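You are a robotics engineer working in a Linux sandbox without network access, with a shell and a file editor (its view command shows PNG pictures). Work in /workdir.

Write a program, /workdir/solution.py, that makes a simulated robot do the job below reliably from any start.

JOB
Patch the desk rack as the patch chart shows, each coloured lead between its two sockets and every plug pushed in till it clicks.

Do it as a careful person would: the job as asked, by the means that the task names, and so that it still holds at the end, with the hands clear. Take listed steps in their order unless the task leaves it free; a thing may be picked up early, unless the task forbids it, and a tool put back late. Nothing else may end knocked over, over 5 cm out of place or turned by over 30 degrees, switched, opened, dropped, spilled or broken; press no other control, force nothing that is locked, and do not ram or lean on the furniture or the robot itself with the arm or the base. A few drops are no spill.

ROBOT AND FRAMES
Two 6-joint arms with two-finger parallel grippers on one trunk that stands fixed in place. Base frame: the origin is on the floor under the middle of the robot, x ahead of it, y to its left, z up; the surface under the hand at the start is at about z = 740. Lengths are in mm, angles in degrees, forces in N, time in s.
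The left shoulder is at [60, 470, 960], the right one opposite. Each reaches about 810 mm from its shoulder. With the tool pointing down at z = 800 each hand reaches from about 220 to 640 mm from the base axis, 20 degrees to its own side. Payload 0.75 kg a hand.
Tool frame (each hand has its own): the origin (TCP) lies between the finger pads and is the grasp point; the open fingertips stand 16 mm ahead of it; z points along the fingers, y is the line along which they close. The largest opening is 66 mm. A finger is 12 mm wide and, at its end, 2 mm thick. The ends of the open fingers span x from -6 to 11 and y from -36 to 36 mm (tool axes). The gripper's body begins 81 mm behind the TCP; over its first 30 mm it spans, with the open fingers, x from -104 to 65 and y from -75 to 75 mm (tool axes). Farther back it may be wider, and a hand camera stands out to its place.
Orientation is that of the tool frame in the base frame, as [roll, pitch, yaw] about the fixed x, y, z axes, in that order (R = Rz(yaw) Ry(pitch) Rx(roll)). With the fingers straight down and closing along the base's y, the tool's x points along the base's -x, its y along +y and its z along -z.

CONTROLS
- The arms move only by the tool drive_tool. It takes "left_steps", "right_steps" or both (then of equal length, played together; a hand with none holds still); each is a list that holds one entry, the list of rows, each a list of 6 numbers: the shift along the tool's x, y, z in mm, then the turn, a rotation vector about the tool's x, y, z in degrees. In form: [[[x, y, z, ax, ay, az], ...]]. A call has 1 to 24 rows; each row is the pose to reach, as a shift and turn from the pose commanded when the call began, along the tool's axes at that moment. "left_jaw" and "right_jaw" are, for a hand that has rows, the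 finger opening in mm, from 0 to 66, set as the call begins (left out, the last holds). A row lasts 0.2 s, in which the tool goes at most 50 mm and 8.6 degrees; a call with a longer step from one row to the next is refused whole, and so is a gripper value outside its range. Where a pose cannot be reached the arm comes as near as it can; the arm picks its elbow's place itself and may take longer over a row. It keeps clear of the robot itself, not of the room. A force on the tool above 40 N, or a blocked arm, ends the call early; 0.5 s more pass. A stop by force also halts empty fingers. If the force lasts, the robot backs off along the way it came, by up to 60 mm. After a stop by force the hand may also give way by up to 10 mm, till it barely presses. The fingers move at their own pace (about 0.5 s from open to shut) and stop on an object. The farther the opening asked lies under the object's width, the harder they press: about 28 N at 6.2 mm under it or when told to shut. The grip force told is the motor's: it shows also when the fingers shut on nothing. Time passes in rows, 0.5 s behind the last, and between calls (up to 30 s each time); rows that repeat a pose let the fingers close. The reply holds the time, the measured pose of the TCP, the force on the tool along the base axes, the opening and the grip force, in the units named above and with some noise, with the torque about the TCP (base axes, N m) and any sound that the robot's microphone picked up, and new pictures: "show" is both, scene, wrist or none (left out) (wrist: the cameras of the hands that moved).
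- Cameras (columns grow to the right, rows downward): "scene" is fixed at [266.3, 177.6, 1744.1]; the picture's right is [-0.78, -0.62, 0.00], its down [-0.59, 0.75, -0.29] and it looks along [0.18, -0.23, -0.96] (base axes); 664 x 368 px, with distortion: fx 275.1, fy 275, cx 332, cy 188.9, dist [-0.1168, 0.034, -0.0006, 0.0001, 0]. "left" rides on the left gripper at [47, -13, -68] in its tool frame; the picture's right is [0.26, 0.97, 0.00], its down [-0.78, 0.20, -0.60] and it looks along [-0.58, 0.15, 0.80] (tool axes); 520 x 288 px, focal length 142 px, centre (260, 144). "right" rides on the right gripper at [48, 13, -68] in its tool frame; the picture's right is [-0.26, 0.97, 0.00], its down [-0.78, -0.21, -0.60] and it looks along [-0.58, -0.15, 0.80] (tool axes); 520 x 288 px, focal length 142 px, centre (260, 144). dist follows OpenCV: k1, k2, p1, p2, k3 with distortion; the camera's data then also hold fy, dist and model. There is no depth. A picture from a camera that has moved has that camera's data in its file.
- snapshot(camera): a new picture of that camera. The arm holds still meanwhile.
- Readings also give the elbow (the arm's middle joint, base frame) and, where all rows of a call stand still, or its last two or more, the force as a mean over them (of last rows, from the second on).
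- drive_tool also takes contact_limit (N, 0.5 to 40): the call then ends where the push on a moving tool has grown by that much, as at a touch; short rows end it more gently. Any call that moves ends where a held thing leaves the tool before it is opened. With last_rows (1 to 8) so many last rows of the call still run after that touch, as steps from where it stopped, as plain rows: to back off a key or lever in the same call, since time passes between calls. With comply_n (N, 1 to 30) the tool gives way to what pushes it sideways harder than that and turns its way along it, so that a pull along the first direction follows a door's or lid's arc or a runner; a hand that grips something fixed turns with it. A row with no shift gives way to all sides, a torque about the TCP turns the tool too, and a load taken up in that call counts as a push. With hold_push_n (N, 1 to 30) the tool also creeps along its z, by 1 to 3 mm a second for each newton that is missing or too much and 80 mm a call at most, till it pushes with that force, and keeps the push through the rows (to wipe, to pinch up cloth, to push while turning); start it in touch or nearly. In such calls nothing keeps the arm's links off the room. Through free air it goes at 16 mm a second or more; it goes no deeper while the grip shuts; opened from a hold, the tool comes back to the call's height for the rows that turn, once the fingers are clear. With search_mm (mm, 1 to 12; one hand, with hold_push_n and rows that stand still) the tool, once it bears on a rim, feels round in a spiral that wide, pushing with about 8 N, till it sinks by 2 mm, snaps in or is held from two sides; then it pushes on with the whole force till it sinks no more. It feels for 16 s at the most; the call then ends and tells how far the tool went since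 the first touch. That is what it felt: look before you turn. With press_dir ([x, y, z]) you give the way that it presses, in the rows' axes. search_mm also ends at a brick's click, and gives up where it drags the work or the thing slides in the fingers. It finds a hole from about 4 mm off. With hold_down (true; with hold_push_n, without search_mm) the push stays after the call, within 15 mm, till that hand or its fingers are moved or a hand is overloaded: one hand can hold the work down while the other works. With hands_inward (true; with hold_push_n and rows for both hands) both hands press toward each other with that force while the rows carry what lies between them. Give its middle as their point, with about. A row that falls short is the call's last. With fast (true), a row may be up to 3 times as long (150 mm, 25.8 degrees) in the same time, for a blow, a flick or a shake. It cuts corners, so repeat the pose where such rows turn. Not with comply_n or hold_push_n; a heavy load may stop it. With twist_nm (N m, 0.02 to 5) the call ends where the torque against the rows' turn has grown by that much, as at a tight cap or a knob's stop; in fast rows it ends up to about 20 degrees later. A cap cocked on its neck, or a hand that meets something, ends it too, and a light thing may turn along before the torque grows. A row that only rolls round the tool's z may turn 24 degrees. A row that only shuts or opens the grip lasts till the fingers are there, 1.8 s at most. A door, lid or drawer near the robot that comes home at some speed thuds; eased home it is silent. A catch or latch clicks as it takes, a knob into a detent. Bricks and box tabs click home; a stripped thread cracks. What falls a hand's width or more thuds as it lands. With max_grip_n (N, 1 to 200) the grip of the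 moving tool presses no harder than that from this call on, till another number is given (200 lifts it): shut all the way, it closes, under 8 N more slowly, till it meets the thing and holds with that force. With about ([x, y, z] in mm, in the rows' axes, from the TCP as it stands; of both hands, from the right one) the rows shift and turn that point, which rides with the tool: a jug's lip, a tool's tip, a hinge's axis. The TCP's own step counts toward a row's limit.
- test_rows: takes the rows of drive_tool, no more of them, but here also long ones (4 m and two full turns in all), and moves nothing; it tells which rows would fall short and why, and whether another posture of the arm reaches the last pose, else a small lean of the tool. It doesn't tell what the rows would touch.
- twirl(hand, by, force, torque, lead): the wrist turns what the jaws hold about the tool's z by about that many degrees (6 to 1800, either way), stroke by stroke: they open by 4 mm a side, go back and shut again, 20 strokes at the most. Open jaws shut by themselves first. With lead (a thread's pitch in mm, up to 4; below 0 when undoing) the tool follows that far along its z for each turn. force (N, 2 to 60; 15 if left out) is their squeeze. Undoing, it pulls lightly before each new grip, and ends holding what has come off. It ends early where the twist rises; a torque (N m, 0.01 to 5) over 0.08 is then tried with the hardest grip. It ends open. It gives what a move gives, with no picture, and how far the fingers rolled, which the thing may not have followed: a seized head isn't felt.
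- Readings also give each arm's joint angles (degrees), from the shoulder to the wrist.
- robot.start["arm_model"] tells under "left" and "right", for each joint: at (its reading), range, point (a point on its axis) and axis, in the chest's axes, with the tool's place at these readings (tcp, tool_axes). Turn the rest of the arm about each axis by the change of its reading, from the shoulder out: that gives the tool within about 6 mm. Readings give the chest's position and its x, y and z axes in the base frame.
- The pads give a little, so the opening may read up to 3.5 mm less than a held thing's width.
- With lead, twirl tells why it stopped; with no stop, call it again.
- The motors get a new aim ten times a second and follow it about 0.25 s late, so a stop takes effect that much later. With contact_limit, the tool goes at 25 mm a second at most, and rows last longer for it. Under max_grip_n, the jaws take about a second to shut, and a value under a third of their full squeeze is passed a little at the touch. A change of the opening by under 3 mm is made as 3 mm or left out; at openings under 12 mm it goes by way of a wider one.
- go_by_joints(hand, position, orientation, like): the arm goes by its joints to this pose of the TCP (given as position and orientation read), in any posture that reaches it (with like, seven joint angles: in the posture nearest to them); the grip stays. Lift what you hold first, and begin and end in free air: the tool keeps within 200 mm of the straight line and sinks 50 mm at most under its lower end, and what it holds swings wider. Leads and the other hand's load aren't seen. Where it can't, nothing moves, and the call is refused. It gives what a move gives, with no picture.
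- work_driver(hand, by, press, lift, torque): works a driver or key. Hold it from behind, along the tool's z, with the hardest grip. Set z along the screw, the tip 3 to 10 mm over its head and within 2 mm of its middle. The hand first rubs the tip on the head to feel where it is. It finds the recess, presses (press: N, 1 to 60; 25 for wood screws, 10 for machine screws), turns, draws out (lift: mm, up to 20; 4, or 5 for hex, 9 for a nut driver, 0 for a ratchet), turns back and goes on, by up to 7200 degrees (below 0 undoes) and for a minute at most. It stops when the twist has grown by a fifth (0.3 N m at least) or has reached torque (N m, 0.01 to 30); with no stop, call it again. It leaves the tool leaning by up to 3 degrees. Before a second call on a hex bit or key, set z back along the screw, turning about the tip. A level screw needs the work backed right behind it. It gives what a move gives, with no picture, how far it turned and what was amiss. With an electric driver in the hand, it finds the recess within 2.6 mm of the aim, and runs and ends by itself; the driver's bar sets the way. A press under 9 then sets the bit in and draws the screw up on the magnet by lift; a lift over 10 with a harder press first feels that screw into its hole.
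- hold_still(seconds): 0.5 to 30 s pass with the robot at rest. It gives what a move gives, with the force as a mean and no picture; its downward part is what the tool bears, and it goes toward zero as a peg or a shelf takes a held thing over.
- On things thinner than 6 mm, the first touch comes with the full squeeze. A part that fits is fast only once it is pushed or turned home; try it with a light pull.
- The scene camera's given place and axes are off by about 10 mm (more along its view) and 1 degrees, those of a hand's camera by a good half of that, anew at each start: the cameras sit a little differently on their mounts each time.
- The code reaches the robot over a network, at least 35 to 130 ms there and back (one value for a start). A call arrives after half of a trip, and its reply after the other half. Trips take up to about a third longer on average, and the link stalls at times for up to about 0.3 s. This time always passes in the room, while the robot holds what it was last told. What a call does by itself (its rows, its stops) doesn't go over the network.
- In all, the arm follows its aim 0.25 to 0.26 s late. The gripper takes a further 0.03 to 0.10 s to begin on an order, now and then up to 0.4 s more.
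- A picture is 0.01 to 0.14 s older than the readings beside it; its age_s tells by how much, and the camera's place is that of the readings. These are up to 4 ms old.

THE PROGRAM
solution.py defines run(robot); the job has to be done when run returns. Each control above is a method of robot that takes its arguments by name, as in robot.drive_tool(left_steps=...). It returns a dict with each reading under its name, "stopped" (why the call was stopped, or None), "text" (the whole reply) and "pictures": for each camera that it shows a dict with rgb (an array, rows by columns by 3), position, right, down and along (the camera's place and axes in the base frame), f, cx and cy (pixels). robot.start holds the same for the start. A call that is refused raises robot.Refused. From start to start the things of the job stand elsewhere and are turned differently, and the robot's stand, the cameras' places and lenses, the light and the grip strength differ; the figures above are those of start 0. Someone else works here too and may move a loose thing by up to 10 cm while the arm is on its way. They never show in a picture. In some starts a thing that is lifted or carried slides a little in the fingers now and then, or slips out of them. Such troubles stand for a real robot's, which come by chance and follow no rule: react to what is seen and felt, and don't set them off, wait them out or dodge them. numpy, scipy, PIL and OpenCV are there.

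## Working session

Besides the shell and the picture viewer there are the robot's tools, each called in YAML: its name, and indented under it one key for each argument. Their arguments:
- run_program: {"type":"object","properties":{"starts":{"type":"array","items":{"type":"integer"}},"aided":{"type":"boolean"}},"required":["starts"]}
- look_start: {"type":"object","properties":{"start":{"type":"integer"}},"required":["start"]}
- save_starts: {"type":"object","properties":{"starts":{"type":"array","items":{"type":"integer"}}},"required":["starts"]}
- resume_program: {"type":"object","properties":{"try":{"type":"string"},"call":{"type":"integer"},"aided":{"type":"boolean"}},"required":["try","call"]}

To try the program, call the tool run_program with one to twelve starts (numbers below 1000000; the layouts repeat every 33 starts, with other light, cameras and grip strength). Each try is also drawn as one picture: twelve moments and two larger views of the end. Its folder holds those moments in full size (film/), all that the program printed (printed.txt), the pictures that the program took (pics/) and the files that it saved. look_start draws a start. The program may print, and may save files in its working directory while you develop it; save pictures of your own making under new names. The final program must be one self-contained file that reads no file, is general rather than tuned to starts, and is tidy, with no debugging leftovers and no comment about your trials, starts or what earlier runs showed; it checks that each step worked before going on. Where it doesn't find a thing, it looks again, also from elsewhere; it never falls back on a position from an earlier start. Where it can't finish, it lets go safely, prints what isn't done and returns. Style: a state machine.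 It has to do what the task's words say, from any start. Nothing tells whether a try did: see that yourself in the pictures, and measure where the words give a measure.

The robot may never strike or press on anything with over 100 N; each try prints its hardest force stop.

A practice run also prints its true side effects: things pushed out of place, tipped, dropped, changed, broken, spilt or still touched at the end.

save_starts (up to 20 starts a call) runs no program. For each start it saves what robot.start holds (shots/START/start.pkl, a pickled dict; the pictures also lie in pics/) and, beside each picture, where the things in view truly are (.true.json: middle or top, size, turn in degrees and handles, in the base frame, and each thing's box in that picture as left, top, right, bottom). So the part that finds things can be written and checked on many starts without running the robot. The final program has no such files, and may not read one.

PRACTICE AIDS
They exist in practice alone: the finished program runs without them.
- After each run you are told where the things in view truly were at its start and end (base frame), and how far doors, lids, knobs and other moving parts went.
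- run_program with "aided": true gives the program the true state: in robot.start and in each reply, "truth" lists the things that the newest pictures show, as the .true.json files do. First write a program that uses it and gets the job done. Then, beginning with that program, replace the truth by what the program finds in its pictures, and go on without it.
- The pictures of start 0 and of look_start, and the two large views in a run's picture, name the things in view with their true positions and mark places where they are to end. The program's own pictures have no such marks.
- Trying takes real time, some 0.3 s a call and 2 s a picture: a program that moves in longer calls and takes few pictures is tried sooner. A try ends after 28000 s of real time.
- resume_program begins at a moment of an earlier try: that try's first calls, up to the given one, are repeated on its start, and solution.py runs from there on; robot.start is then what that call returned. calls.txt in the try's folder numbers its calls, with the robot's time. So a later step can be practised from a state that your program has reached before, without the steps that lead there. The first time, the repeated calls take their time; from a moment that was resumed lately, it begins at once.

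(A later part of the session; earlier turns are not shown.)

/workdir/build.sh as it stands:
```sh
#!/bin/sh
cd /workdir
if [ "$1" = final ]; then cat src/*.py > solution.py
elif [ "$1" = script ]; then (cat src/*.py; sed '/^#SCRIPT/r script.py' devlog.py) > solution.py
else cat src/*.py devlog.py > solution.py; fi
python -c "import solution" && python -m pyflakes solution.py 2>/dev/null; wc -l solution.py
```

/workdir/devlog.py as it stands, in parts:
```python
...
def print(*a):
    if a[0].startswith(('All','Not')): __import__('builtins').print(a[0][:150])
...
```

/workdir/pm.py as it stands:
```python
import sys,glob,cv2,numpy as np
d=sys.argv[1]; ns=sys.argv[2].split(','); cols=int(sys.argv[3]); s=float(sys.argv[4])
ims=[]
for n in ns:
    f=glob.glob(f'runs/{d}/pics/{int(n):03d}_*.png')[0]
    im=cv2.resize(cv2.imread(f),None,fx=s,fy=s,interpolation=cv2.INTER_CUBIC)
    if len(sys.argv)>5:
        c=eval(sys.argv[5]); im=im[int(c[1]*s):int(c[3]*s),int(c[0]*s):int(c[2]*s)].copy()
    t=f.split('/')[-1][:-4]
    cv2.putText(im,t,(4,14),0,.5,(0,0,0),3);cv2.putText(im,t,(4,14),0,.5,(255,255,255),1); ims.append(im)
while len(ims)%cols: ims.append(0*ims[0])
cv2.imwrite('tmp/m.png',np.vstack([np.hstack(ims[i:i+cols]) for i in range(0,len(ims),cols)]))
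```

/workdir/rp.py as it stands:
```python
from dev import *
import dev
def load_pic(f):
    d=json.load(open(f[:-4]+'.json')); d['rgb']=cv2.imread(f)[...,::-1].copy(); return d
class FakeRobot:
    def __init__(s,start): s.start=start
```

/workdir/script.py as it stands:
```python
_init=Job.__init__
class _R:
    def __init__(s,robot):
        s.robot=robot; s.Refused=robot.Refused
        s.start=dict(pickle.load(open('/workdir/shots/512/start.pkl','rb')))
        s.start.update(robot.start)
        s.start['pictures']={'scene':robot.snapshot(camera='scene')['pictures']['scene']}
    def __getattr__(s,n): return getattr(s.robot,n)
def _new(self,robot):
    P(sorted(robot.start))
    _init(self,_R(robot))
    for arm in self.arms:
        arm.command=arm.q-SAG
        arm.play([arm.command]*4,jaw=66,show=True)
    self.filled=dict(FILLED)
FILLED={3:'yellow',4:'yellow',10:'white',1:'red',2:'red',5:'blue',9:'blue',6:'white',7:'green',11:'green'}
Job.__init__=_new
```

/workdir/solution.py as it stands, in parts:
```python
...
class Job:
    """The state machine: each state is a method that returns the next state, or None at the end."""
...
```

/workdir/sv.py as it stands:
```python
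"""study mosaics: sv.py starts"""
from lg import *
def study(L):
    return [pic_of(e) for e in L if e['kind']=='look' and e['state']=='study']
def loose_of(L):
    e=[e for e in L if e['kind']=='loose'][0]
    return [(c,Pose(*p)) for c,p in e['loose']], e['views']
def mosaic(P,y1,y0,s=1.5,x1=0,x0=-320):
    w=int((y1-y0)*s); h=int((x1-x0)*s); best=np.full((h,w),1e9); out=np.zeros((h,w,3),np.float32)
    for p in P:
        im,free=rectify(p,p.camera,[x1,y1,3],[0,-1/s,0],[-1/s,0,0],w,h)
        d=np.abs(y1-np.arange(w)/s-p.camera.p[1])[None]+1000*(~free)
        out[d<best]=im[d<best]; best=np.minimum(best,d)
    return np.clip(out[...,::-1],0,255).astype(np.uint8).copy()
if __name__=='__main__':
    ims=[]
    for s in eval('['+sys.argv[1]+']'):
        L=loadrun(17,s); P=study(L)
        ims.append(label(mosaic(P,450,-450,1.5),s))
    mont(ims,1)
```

```bash
cd /workdir && ls runs/035_start3414/pics | grep png | head -90 | sed 's/.png//' | tr '\n' ' '; sed -n 1,5p runs/035_start3414/calls.txt | cut -c1-200; ls runs | grep -E "start(15|48|81|114|147)$"; python - <<'EOF'
import os
print([d for d in os.listdir('/workdir/runs') if int(d.split('start')[1])%33==15])
EOF
```

```text
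000_left 000_right 000_scene 008_left 009_left 011_left 012_left 014_right 015_right 017_right 018_right 020_left 021_left 023_right 024_right 026_left 027_right 028_left 030_left 031_left 032_left 035_right 037_right 038_right 039_right 042_left 044_right 045_left 047_left 049_left 052_left 061_left 062_right 064_left 066_left 069_left 072_left 080_left 081_right 083_left 085_left 088_left 090_left 092_left 093_left 094_left 104_left 106_left 108_right 111_left 112_left 114_left 116_left 118_left 119_left 120_left 135_left 138_left 139_right 140_left 141_left 143_left 144_left 146_right 147_right 148_right 149_right 152_left 153_right 154_right 155_right 159_right 161_right 169_left 170_right 171_left 173_left 175_left 177_left 185_left 186_right 187_right 188_right 191_right 193_right 200_left 201_right 202_right 204_right 207_right 1 5.8 s drive_tool
2 7.9 s drive_tool
3 13.3 s drive_tool
4 18.5 s drive_tool
5 22.1 s drive_tool
015_start15
017_start15
018_start15
022_start48
025_start81
['025_start81', '035_start3414', '022_start48', '018_start15', '017_start15', '015_start15']
```

```bash
cd /workdir && python pm.py 035_start3414 "30,31,32,35,37,38" 2 1.5
```

```text
(no output)
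```

View /workdir/tmp/m.png

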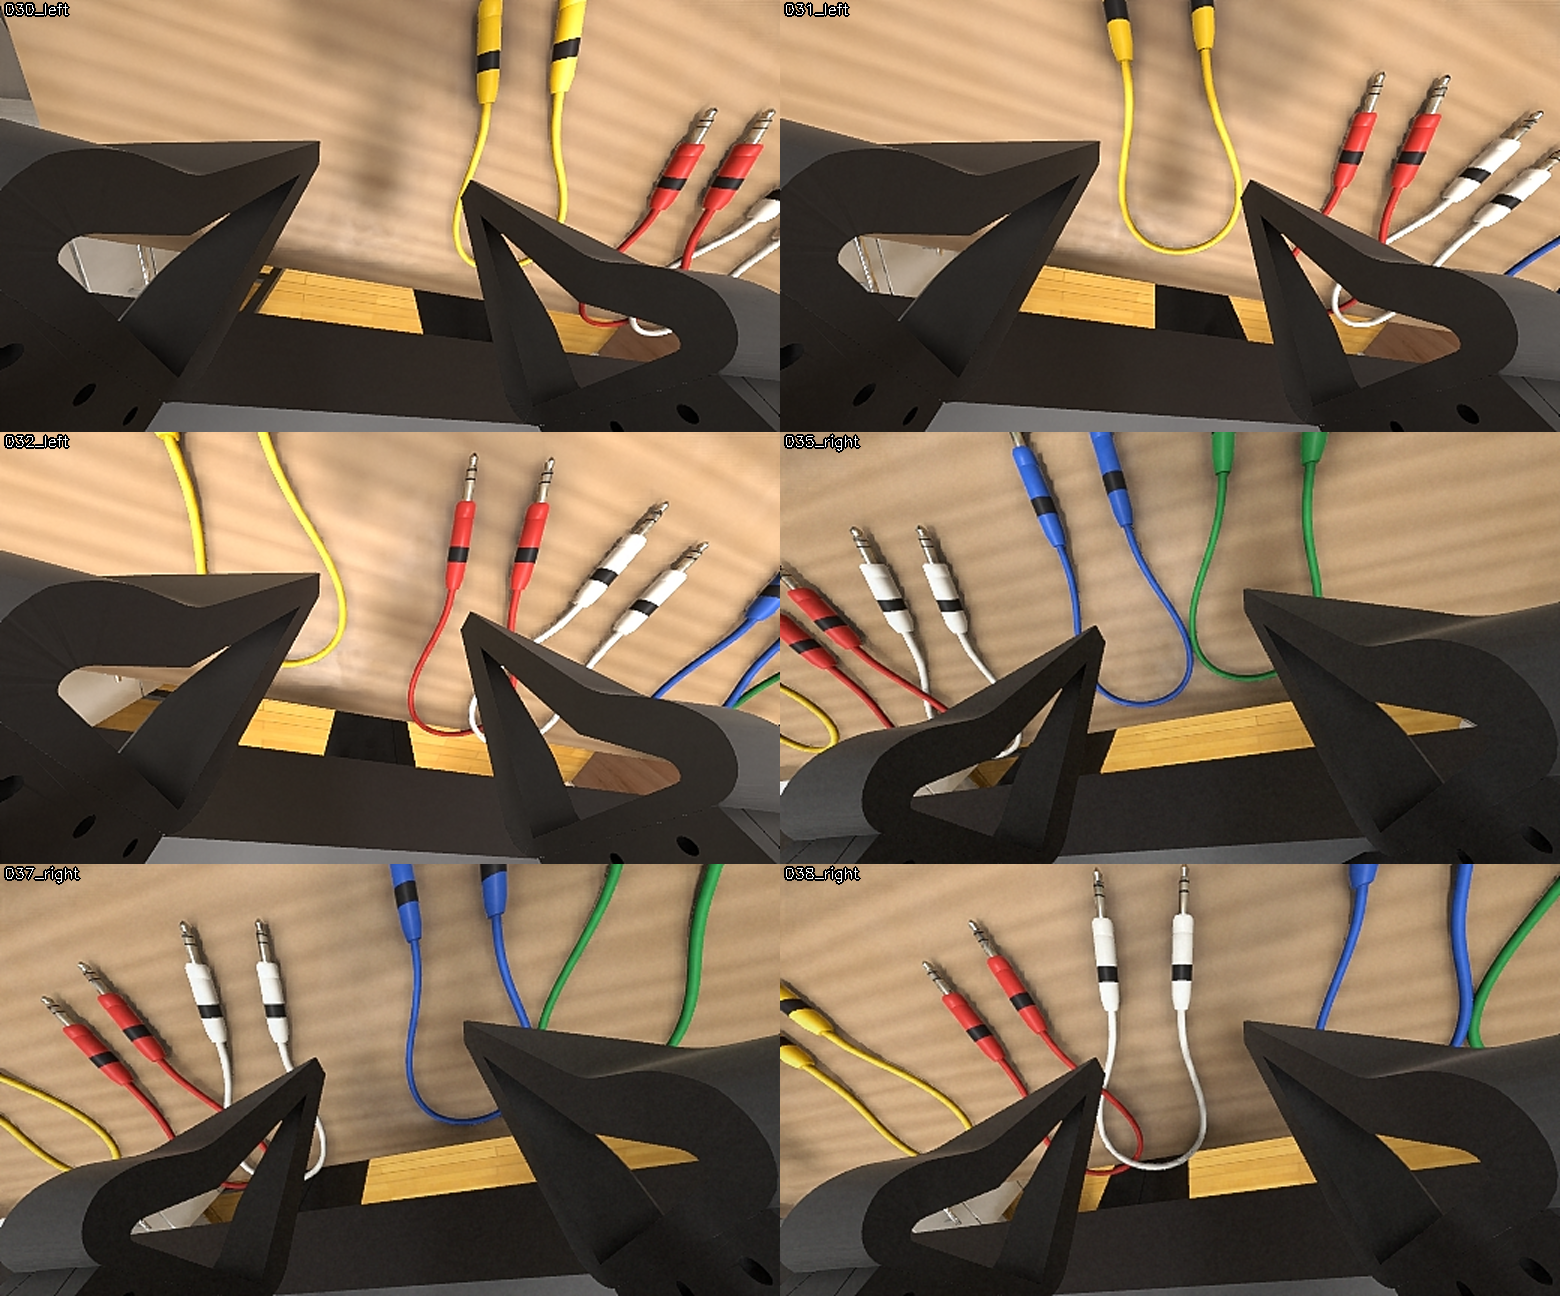

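```bash
cd /workdir && python pm.py 035_start3414 "42,44,45,47,49,52,61,62,64,66,69,72,80,81,83,106,108,138,139,140" 4 0.85
```

```text
(no output)
```

View /workdir/tmp/m.png

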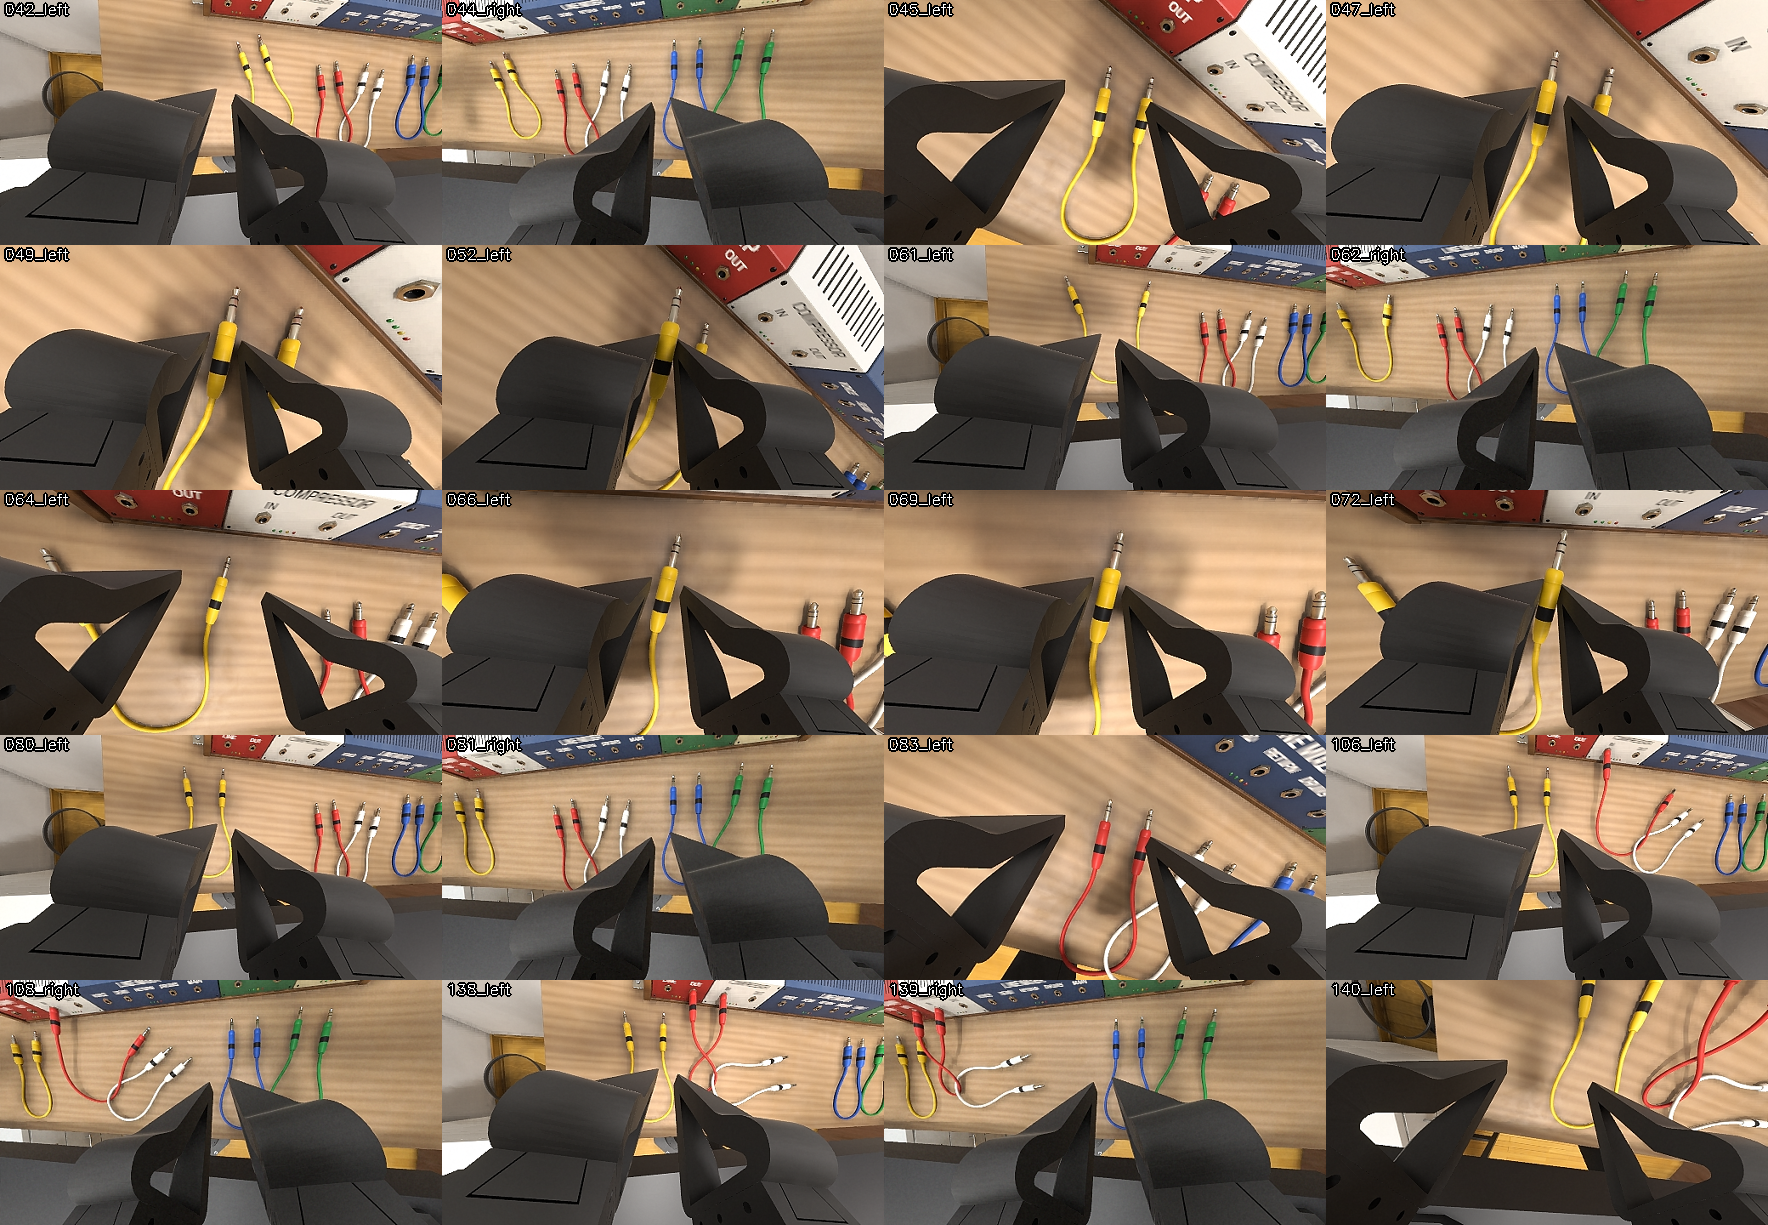

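```bash
cd /workdir && for r in 022_start48 025_start81; do echo $r; grep -nE "STUDY|marks|plan|loose" runs/$r/dev.txt | head -14 | cut -c1-230; done; cat devlog.py | head -150; ls rm*.py; cat rm2.py
```

```text
022_start48
20:  loose [13, 14] r(-88,131,11) r(-76,80,9) y(-53,333,21) y(-33,287,23) b(-45,-214,0) b(-45,-161,1) w(-75,-14,-15) w(-87,-67,-14) g(-45,-349,-11) g(-35,-297,-11)
21:63.6 STUDY_LEADS 
22:  marks red yellow [[0, 0], [1, 1]]
23:  marks red white [[0, -2], [-3, -1]]
24:  marks yellow white [[0, 0], [1, 1]]
25:  marks blue white [[0, 0], [1, 1]]
26:  marks blue green [[0, 0], [1, 1]]
28:  loose [23, 24] r(-75,82,11) r(-88,130,11) y(-52,333,20) y(-33,285,21) b(-45,-161,1) b(-45,-214,-0) w(-88,-65,-15) w(-75,-13,-14) g(-44,-347,-10) g(-35,-295,-9)
29:  plan [rw=3] 15.9 w-51~-111 r71~-55 w-51~-141 w0~-91 y314~432 y264~366 r71~35 r71>1 r120>2 w0~155 w-51~105 b-162~-54 b-214>9 b-162>5 g-286~-255 g-337>11 g-286>7 w-51>6 w0>10 y264>3 y314>4
44:  loose [29, 30] r(-89,133,16) r(-78,88,28) y(-51,332,19) y(-34,283,21) b(-45,-214,1) b(-46,-163,-0) w(-35,-124,-16) w(-57,21,5) g(-43,-346,-9) g(-35,-297,-10)
45:  plan [rw=3] 6.0 r63~-20 w16~-56 y313~416 y264~366 r118>2 r63>1 y264>3 y313>4 b-163>9 b-215>5 w16>6 g-287~-255 g-337>11 g-287>7 w-109>10
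60:  loose [35, 36] r(-34,-28,-10) r(-89,140,27) y(-53,331,20) y(-33,285,21) b(-46,-216,-1) b(-45,-162,0) w(-36,-124,-16) w(-53,27,15) g(-44,-347,-10) g(-35,-296,-9)
61:  plan [rw=2] 41.6 w12~-54 r115~45 y265>4 y313>3 r115>2 r-18>1 b-162>9 b-215>5 w12>6 g-287~-255 g-338>11 g-287>7 w-109>10
76:  loose [41, 42] r(-35,-27,-13) r(-89,139,26) y(-51,334,21) y(-31,285,21) b(-45,-163,0) b(-45,-214,1) w(-35,-121,-9) w(-29,-59,-2) g(-44,-349,-11) g(-35,-297,-10)
025_start81
20:  loose [13, 14] r(-76,81,13) r(-88,130,10) y(-33,286,22) y(-53,334,22) b(-45,-217,-2) b(-45,-162,1) w(-88,-64,-15) w(-75,-16,-15) g(-44,-347,-10) g(-35,-296,-10)
21:62.7 STUDY_LEADS 
22:  marks red yellow [[0, 0], [1, 1]]
23:  marks red white [[0, 2], [1, -1]]
24:  marks yellow white [[0, 0], [1, 1]]
25:  marks blue white [[0, 0], [1, 1]]
26:  marks blue green [[0, 0], [1, 1]]
28:  loose [23, 24] r(-76,81,13) r(-88,130,11) y(-33,285,21) y(-53,334,22) b(-45,-216,-1) b(-45,-162,1) w(-75,-13,-15) w(-88,-65,-15) g(-44,-345,-7) g(-35,-296,-10)
29:  plan [rw=3] 14.4 w-50~-110 r68~-54 w-50~-140 w1~-90 y313~416 y265~366 r68~26 r68>1 r120>2 w1~155 w-50~105 b-163~-54 b-215>9 b-163>5 g-286~-255 g-338>11 g-286>7 w-50>6 w1>10 y265>3 y313>4
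44:  loose [29, 30] r(-78,88,28) r(-89,134,17) y(-34,287,23) y(-53,334,22) b(-45,-164,-1) b(-45,-214,0) w(-35,-122,-15) w(-57,20,4) g(-44,-348,-11) g(-36,-297,-10)
45:  plan [rw=3] 5.4 r63~-20 w16~-56 y313~416 y265~366 r118>2 r63>1 b-163>9 b-214>5 w16>6 g-287~-255 g-338>11 g-287>7 w-107>10 y265>3 y313>4
60:  loose [35, 36] r(-89,139,27) r(-33,-30,-11) y(-53,334,22) y(-33,285,22) b(-45,-216,-1) b(-45,-162,1) w(-35,-123,-16) w(-53,29,14) g(-44,-347,-9) g(-35,-297,-11)
61:  plan [rw=2] 41.6 w15~-55 y313~416 y265~366 r115>2 r-19>1 y265>3 y313>4 b-162>9 b-215>5 w15>6 g-286~-255 g-338>11 g-286>7 w-107>10
76:  loose [41, 42] r(-89,140,27) r(-34,-26,-10) y(-34,286,22) y(-53,334,22) b(-44,-215,-0) b(-45,-162,1) w(-35,-118,-8) w(-28,-56,-2) g(-35,-296,-10) g(-44,-348,-11)


import pickle, time as _time
LOGS=[]
np.set_printoptions(suppress=True,precision=2,linewidth=200)
def plain(x):
    if isinstance(x,Pose): return (x.p,x.R)
    if isinstance(x,dict): return {a:plain(b) for a,b in x.items()}
    return x
CUR={'state':'','job':None,'arm':None,'looks':0}
def LOG(arm,kind,pics=None,**k):
    rep={a:b for a,b in arm.reply.items() if a!='pictures'}
    LOGS.append(plain(dict(kind=kind,state=CUR['state'],h=arm.hand,q=arm.q.copy(),rep=rep,pics=pics,mount=arm.mount,tool=arm.tool if arm.errors else None,**k)))
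def P(*a):
    open('dev.txt','a').write(' '.join(str(x) for x in a)+'\n')
def _wrap(owner,name,after):
    f=getattr(owner,name) if owner else globals()[name]
    def g(*a,**k):
        r=f(*a,**k); after(r,*a,**k); return r
    g.__name__=name
    setattr(owner,name,g) if owner else globals().__setitem__(name,g)
def _take(r,arm,reply):
    if hasattr(arm,'errors'):
        CUR['arm']=arm
        ex=[l for l in reply['text'].split('\n') if not l.startswith(('left','right','chest','time','stops so far'))]
        if ex: P('    !',reply['time'],ex)
        LOG(arm,'take')
_wrap(Arm,'take',_take)
_wrap(Arm,'glide',lambda r,arm,path,*a,**k:LOG(arm,'glide',target=path[-1],bias=arm.bias,band=arm.band,command=arm.command))
def _look(r,arm,*a):
    CUR['looks']+=1; r.n=CUR['looks']
    LOG(arm,'look',pics=arm.reply['pictures'][arm.hand],camera=r.camera,n=r.n,sees=arm.sees_rack,seated=set(CUR['job'].filled),origin=arm.errors.origin,ekf=arm.errors.state)
    if CUR['state'] in('calibrate',): P('  look',r.n,arm.hand,arm.sees_rack,CUR.get('track'))
_wrap(Arm,'look',_look)
_wrap(None,'track_rack',lambda r,*a:CUR.__setitem__('track',(round(r[2]),round(float(r[3]),2))))
def _rec(r,pic,prior,colour,spread):
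    arm=CUR['arm']; p=r[0]; it=arm.tool.inv()@p
    LOG(arm,'plug',plug=p,prior=prior,colour=colour,n=pic.n,like=r.likeness,agree=r.agreeing,spread=spread)
    P('  see',pic.n,CUR['track'],colour,'like %.2f'%r.likeness,r.agreeing,'tip',p.p,'ax',np.array([yaw_of(p),np.degrees(p.R[2,0])]),'inhand',it.p,np.degrees([it.R[1,0],np.arctan2(it.R[2,0],it.R[0,0])]),'w',arm.width)
_wrap(None,'recognise_plug',_rec)
_wrap(Arm,'settle',lambda r,arm,pose,point,*a:P('  settle %.2f'%r,arm.tool(point)-pose(point),'q',arm.q))
def _press(r,arm,pose,point,force):
    j=CUR['job']; P('  press',force,(arm.tool@j.held).p-SOCKETS[j.socket],'F',arm.force,arm.width,arm.clicked)
_wrap(Arm,'press',_press)
def _first(loose,job):
    LOG(CUR['arm'],'loose',loose=[(c,plain(p)) for c,p in loose],views=[p.n for p in CUR['job'].pictures])
    P('  loose',[p.n for p in CUR['job'].pictures],' '.join('%s(%.0f,%.0f,%.0f)'%(c[0],*p.p[:2],yaw_of(p)) for c,p in loose))
_wrap(Job,'find_all',_first)
#SCRIPT
_wrap(Planner,'first_step',lambda r,pl,ends,w:LOG(CUR['arm'],'plan',ends=[tuple(e._replace(taking=e.taking and [tuple(t) for t in e.taking])) for e in ends],step=r))
def _wind(ends):
    return ' '.join('%s%s=%d'%(a[0],b[0],winding(ends,a,b)) for a,b in combinations(sorted({e.colour for e in ends}),2) if winding(ends,a,b)>1)
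_wrap(Planner,'plan',lambda r,pl,ends,w:P('  plan [%s] %.1f'%(_wind(ends),r.cost),' '.join('%s%.0f%s'%(ends[k].colour[0],ends[k].y,'>%d'%so if sp is None else '~%.0f'%sp) for k,so,sp in r.moves)))
_wrap(None,'read_marks',lambda r,p,leads:P('  marks',leads[0][0],leads[1][0],r))
_wrap(None,'covered_length',lambda r,*a:r and P('  COVERED',r))
_wrap(Arm,'hop',lambda r,arm,q:P('  hop',q,arm.q))
_wrap(None,'way_out',lambda r,*a:P('  way_out',r))
_wrap(None,'cable_grip',lambda r,*a:P('  cable_grip',r and (r.p,yaw_of(r))))
_wrap(None,'free_spot',lambda r,arm,pics,c,plug,held,y,yaw,f:P('  free_spot',y,r and ((r@held).p,round(yaw_of(r@held)))))
def _state(name):
    f=getattr(Job,name)
    def g(self):
        CUR['state']=name; CUR['job']=self; m=self; t=CUR['arm'].reply['time'] if CUR['arm'] else 0
        extra=''
        if name in('approach','grasp','drag') and m.grip: extra='%s %s->%d cost %.2f obs %.2f behind %d spot %s at %s yaw %.0f'%(m.arm.hand,m.colour,m.socket,m.grip.cost,m.grip.obstruction,m.grip.behind,m.spot if m.spot is None else round(m.spot),m.plug.p[:2],yaw_of(m.plug))
        if name in('push','back_out') and self.held: extra='tip %s F %s roll %d'%((m.arm.tool@self.held).p-SOCKETS[m.socket],m.arm.force,self.roll)
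        P(t,name.upper(),extra)
        try: return f(self)
        except Interrupted as e: P('  INTERRUPTED',e); raise
    g.__name__=name; setattr(Job,name,g)
for _n in 'find_rack read_chart survey approach grasp lay_down withdraw carry enter back_out push release recover inspect regrip dismiss finish study_leads calibrate find_cameras clear_view lift drag put_back'.split():
    if hasattr(Job,_n): _state(_n)
_wrap(Job,'setback',lambda r,self,why,state:P('  FAIL',why))
_wrap(None,'read_dots',lambda r,p:P('  dots',p.n,''.join('RYBWG-'[k] if v>0.9 else 'rybwg_'[k] if v>0 else '?' for k,v in zip(r.argmax(1),r.max(1)))))
_wrap(None,'find_chart',lambda r,p:P('  chart',r[0].minus(p.camera),'%.2f'%r[1]))
_wrap(None,'fit_mount',lambda r,*a:P('  mount %.2f'%r[1]))
_wrap(None,'way_up',lambda r,tool,held,f:P('  way_up',r,'bite %.1f'%bite(held)))
_run=run
def print(*a):
    if a[0].startswith(('All','Not')): __import__('builtins').print(a[0][:150])
def run(robot):
    t=_time.process_time()
    if 'IDS' in globals(): CUR['start']=IDS[min(IDS,key=lambda k:np.linalg.norm(np.array(k)-robot.start['right_position']))]
    try: _run(robot)
    finally:
        P('cpu',_time.process_time()-t); pickle.dump(LOGS,open('log.pkl','wb'))
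rm1.py
rm2.py
"""jitter test of read_marks"""
from rm1 import *
import os
seen=set(); rng=np.random.default_rng(0); part=int(sys.argv[1]); N=int(sys.argv[2])
only=eval(sys.argv[3]) if len(sys.argv)>3 else None
for d in sorted(glob.glob('runs/01[89]_*')+glob.glob('runs/02*'))[::-1]:
    s=int(d.split('start')[1]); run=int(d[5:8])
    if s in seen or not os.path.exists(d+'/log.pkl'): continue
    seen.add(s)
    if len(seen)%2!=part or (only and s not in only): continue
    P,D,loose=setup(run,s); cams={p.n:p.camera for p in P+D}; out=[]; t=time.time()
    cols=[c for c in COLS if sum(cc==c for cc,_ in loose)==2]
    for pair in combinations(cols,2):
        for p in P+D: p.camera=cams[p.n]
        pics,leads,loops=pair_of(P,D,loose,pair)
        if np.linalg.norm(loops[0]-loops[1])>250: continue
        lines=[trace_lead(pics,*l) for l in leads]
        if np.linalg.norm(lines[0][:,None]-lines[1],axis=-1).min()>15: continue
        res=Counter()
        for k in range(N):
            for p in P+D: p.camera=cams[p.n].moved(rng.normal(size=6)*[1,1,1,.3,.3,.3]*(k>0))
            ll=[Lead(c,*[level(plug_moved(p,rng.normal(size=6)*[1.5,1.5,0,0,0,2]*(k>0))) for p in ps]) for c,*ps in leads]
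            res[str(read_marks(pics,ll)).replace(' ','')]+=1
        out.append('%s%s %s'%(pair[0][0],pair[1][0],dict(res)))
    print(run,s,' ; '.join(out).replace("'",""),round(time.time()-t),flush=True)
```

```bash
cd /workdir && cat rm1.py; for d in runs/02[2-5]_* runs/033_*; do [ -f $d/dev.txt ] && echo "$d L$(( ${d##*start} % 33 )) $(grep -m1 -o 'plan \[[^]]*\]' $d/dev.txt)"; done | grep -v '\[\]' | sort -k2,2V | awk '{print $2,$1,$4,$5,$6}' | tr '\n' ';' | sed 's/runs\///g'
```

```text
"""read_marks debugging: rm1.py RUN START colour colour"""
from lg import *
from sv import mosaic
def setup(run,s):
    L=loadrun(run,s); K=looks(L)
    P=[pic_of(e) for e in K.values() if e['state']=='study_leads']
    e=[e for e in L if e['kind']=='loose'][0]
    loose=[(c,Pose(*p)) for c,p in e['loose']]
    return [p for p in P if p.n not in e['views']],[p for p in P if p.n in e['views']],loose
def pair_of(P,D,loose,pair):
    leads=[Lead(c,*[p for cc,p in loose if cc==c]) for c in pair]
    loops=[(a(-200*X)+b(-200*X))/2 for _,a,b in leads]
    return sorted(P,key=lambda p:abs(p.camera(70*Z)[1]-np.mean(loops,0)[1]))+D,leads,loops
if __name__=='__main__':
    P,D,loose=setup(int(sys.argv[1]),int(sys.argv[2]))
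    pics,leads,loops=pair_of(P,D,loose,sys.argv[3:5]); yc=np.mean(loops,0)[1]
    ims=[]
    for flip in (0,1):
        ll=[leads[0],(leads[1][0],*leads[1][:0:-1])] if flip else leads
        lines=[trace_lead(pics,*l) for l in ll]; pl=crossings(*lines)
        print(pl,[(round(unbroken(pics,ll[0][0],lines[0],s),2),round(unbroken(pics,ll[1][0],lines[1],t),2)) for s,t in pl],read_marks(pics,ll))
        print([p.n for p in pics])
        S=2.4
        im,fr=rectify(pics[flip],pics[flip].camera,[0,yc+170,3],[0,-1/S,0],[-1/S,0,0],int(340*S),int(320*S))
        im=np.clip(im[...,::-1],0,255).astype(np.uint8).copy()
        for l in lines: dots(im,np.c_[(yc+170-l[:,1])*S,-l[:,0]*S],1,r=1.5)
        ims.append(im)
    mont(ims,2)
L1 023_start34 [ry=3]  ;L1 025_start67 [ry=3]  ;L4 022_start37 [ry=3]  ;L4 025_start70 [ry=3]  ;L4 033_start1456 [ry=3]  ;L6 023_start39 [ry=3]  ;L6 025_start72 [ry=3]  ;L8 022_start41 [ry=3]  ;L8 025_start74 [ry=3]  ;L8 033_start1394 [ry=3]  ;L13 022_start46 [bg=3]  ;L13 025_start79 [bg=3]  ;L13 033_start1432 [bg=3]  ;L15 022_start48 [rw=3]  ;L15 025_start81 [rw=3]  ;L21 023_start54 [bg=3]  ;L21 025_start87 [bg=3]  ;L22 022_start55 [bg=3]  ;L22 025_start88 [bg=3]  ;L25 022_start25 [ry=3]  ;L25 022_start58 [ry=3]  ;L25 025_start91 [ry=3]  ;L27 022_start60 [bw=3]  ;L27 025_start93 [bw=3]  ;L30 023_start63 [rw=3]  ;L30 025_start96 [rw=3]  ;
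```

```bash
cd /workdir && cat > early.py <<'EOF'
Job.approach=lambda self:None
EOF
sed -i 's|^elif \[ "$1" = script \]|elif [ "$1" = early ]; then cat src/*.py devlog.py early.py > solution.py\n&|' build.sh && ./build.sh early; cat lg.py | head -40; python -c "
for l in (15,30,27): print([s for s in range(5000,5200) if s%33==l])"
```

```text
2556 solution.py
from rp import *
def load(run):
    L=pickle.load(open(glob.glob(f'runs/{run}*/log.pkl')[0] if '_' in run else run,'rb')) if not run.endswith('pkl') else pickle.load(open(run,'rb'))
    return L
def loadrun(n,s): return pickle.load(open(f'runs/{n:03d}_start{s}/log.pkl','rb'))
def looks(L): return {e['n']:e for e in L if e['kind']=='look'}
def pic_of(e,hide=False):
    p=Picture(e['pics']); p.block_fingers(Pose(*e['mount'])); p.camera=Pose(*e['camera']); p.n=e['n']
    if hide:
        for s in e['seated']: mask_plug(p,in_socket(s,HOME_DEPTH),True)
    return p
def label(im,t): cv2.putText(im,str(t),(4,14),0,.5,(0,0,0),3);cv2.putText(im,str(t),(4,14),0,.5,(255,255,255),1); return im
def show(L,ns,cols=3,s=1.0,crop=None,marks=True):
    K=looks(L); ims=[]
    for n in ns:
        e=K[n]; p=pic_of(e); im=bgr(p,s)
        F=[f for f in L if f['kind']=='plug' and f['n']==n]
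        if F and marks: dots(im,plug_pixels(p,Pose(*F[0]['plug']),*PLUG_EDGES[:3]),s,r=.7)
        if crop: im=im[int(crop[1]*s):int(crop[3]*s),int(crop[0]*s):int(crop[2]*s)].copy()
        ims.append(label(im,f"{n} {e['state']} {e['rep']['time']}"))
    mont(ims,cols)
if __name__=='__main__':
    a=sys.argv; show(loadrun(int(a[1]),int(a[2])),eval('['+a[3]+']'),int(a[4]),float(a[5]),eval(a[6]) if len(a)>6 else None)
[5031, 5064, 5097, 5130, 5163, 5196]
[5013, 5046, 5079, 5112, 5145, 5178]
[5010, 5043, 5076, 5109, 5142, 5175]
```

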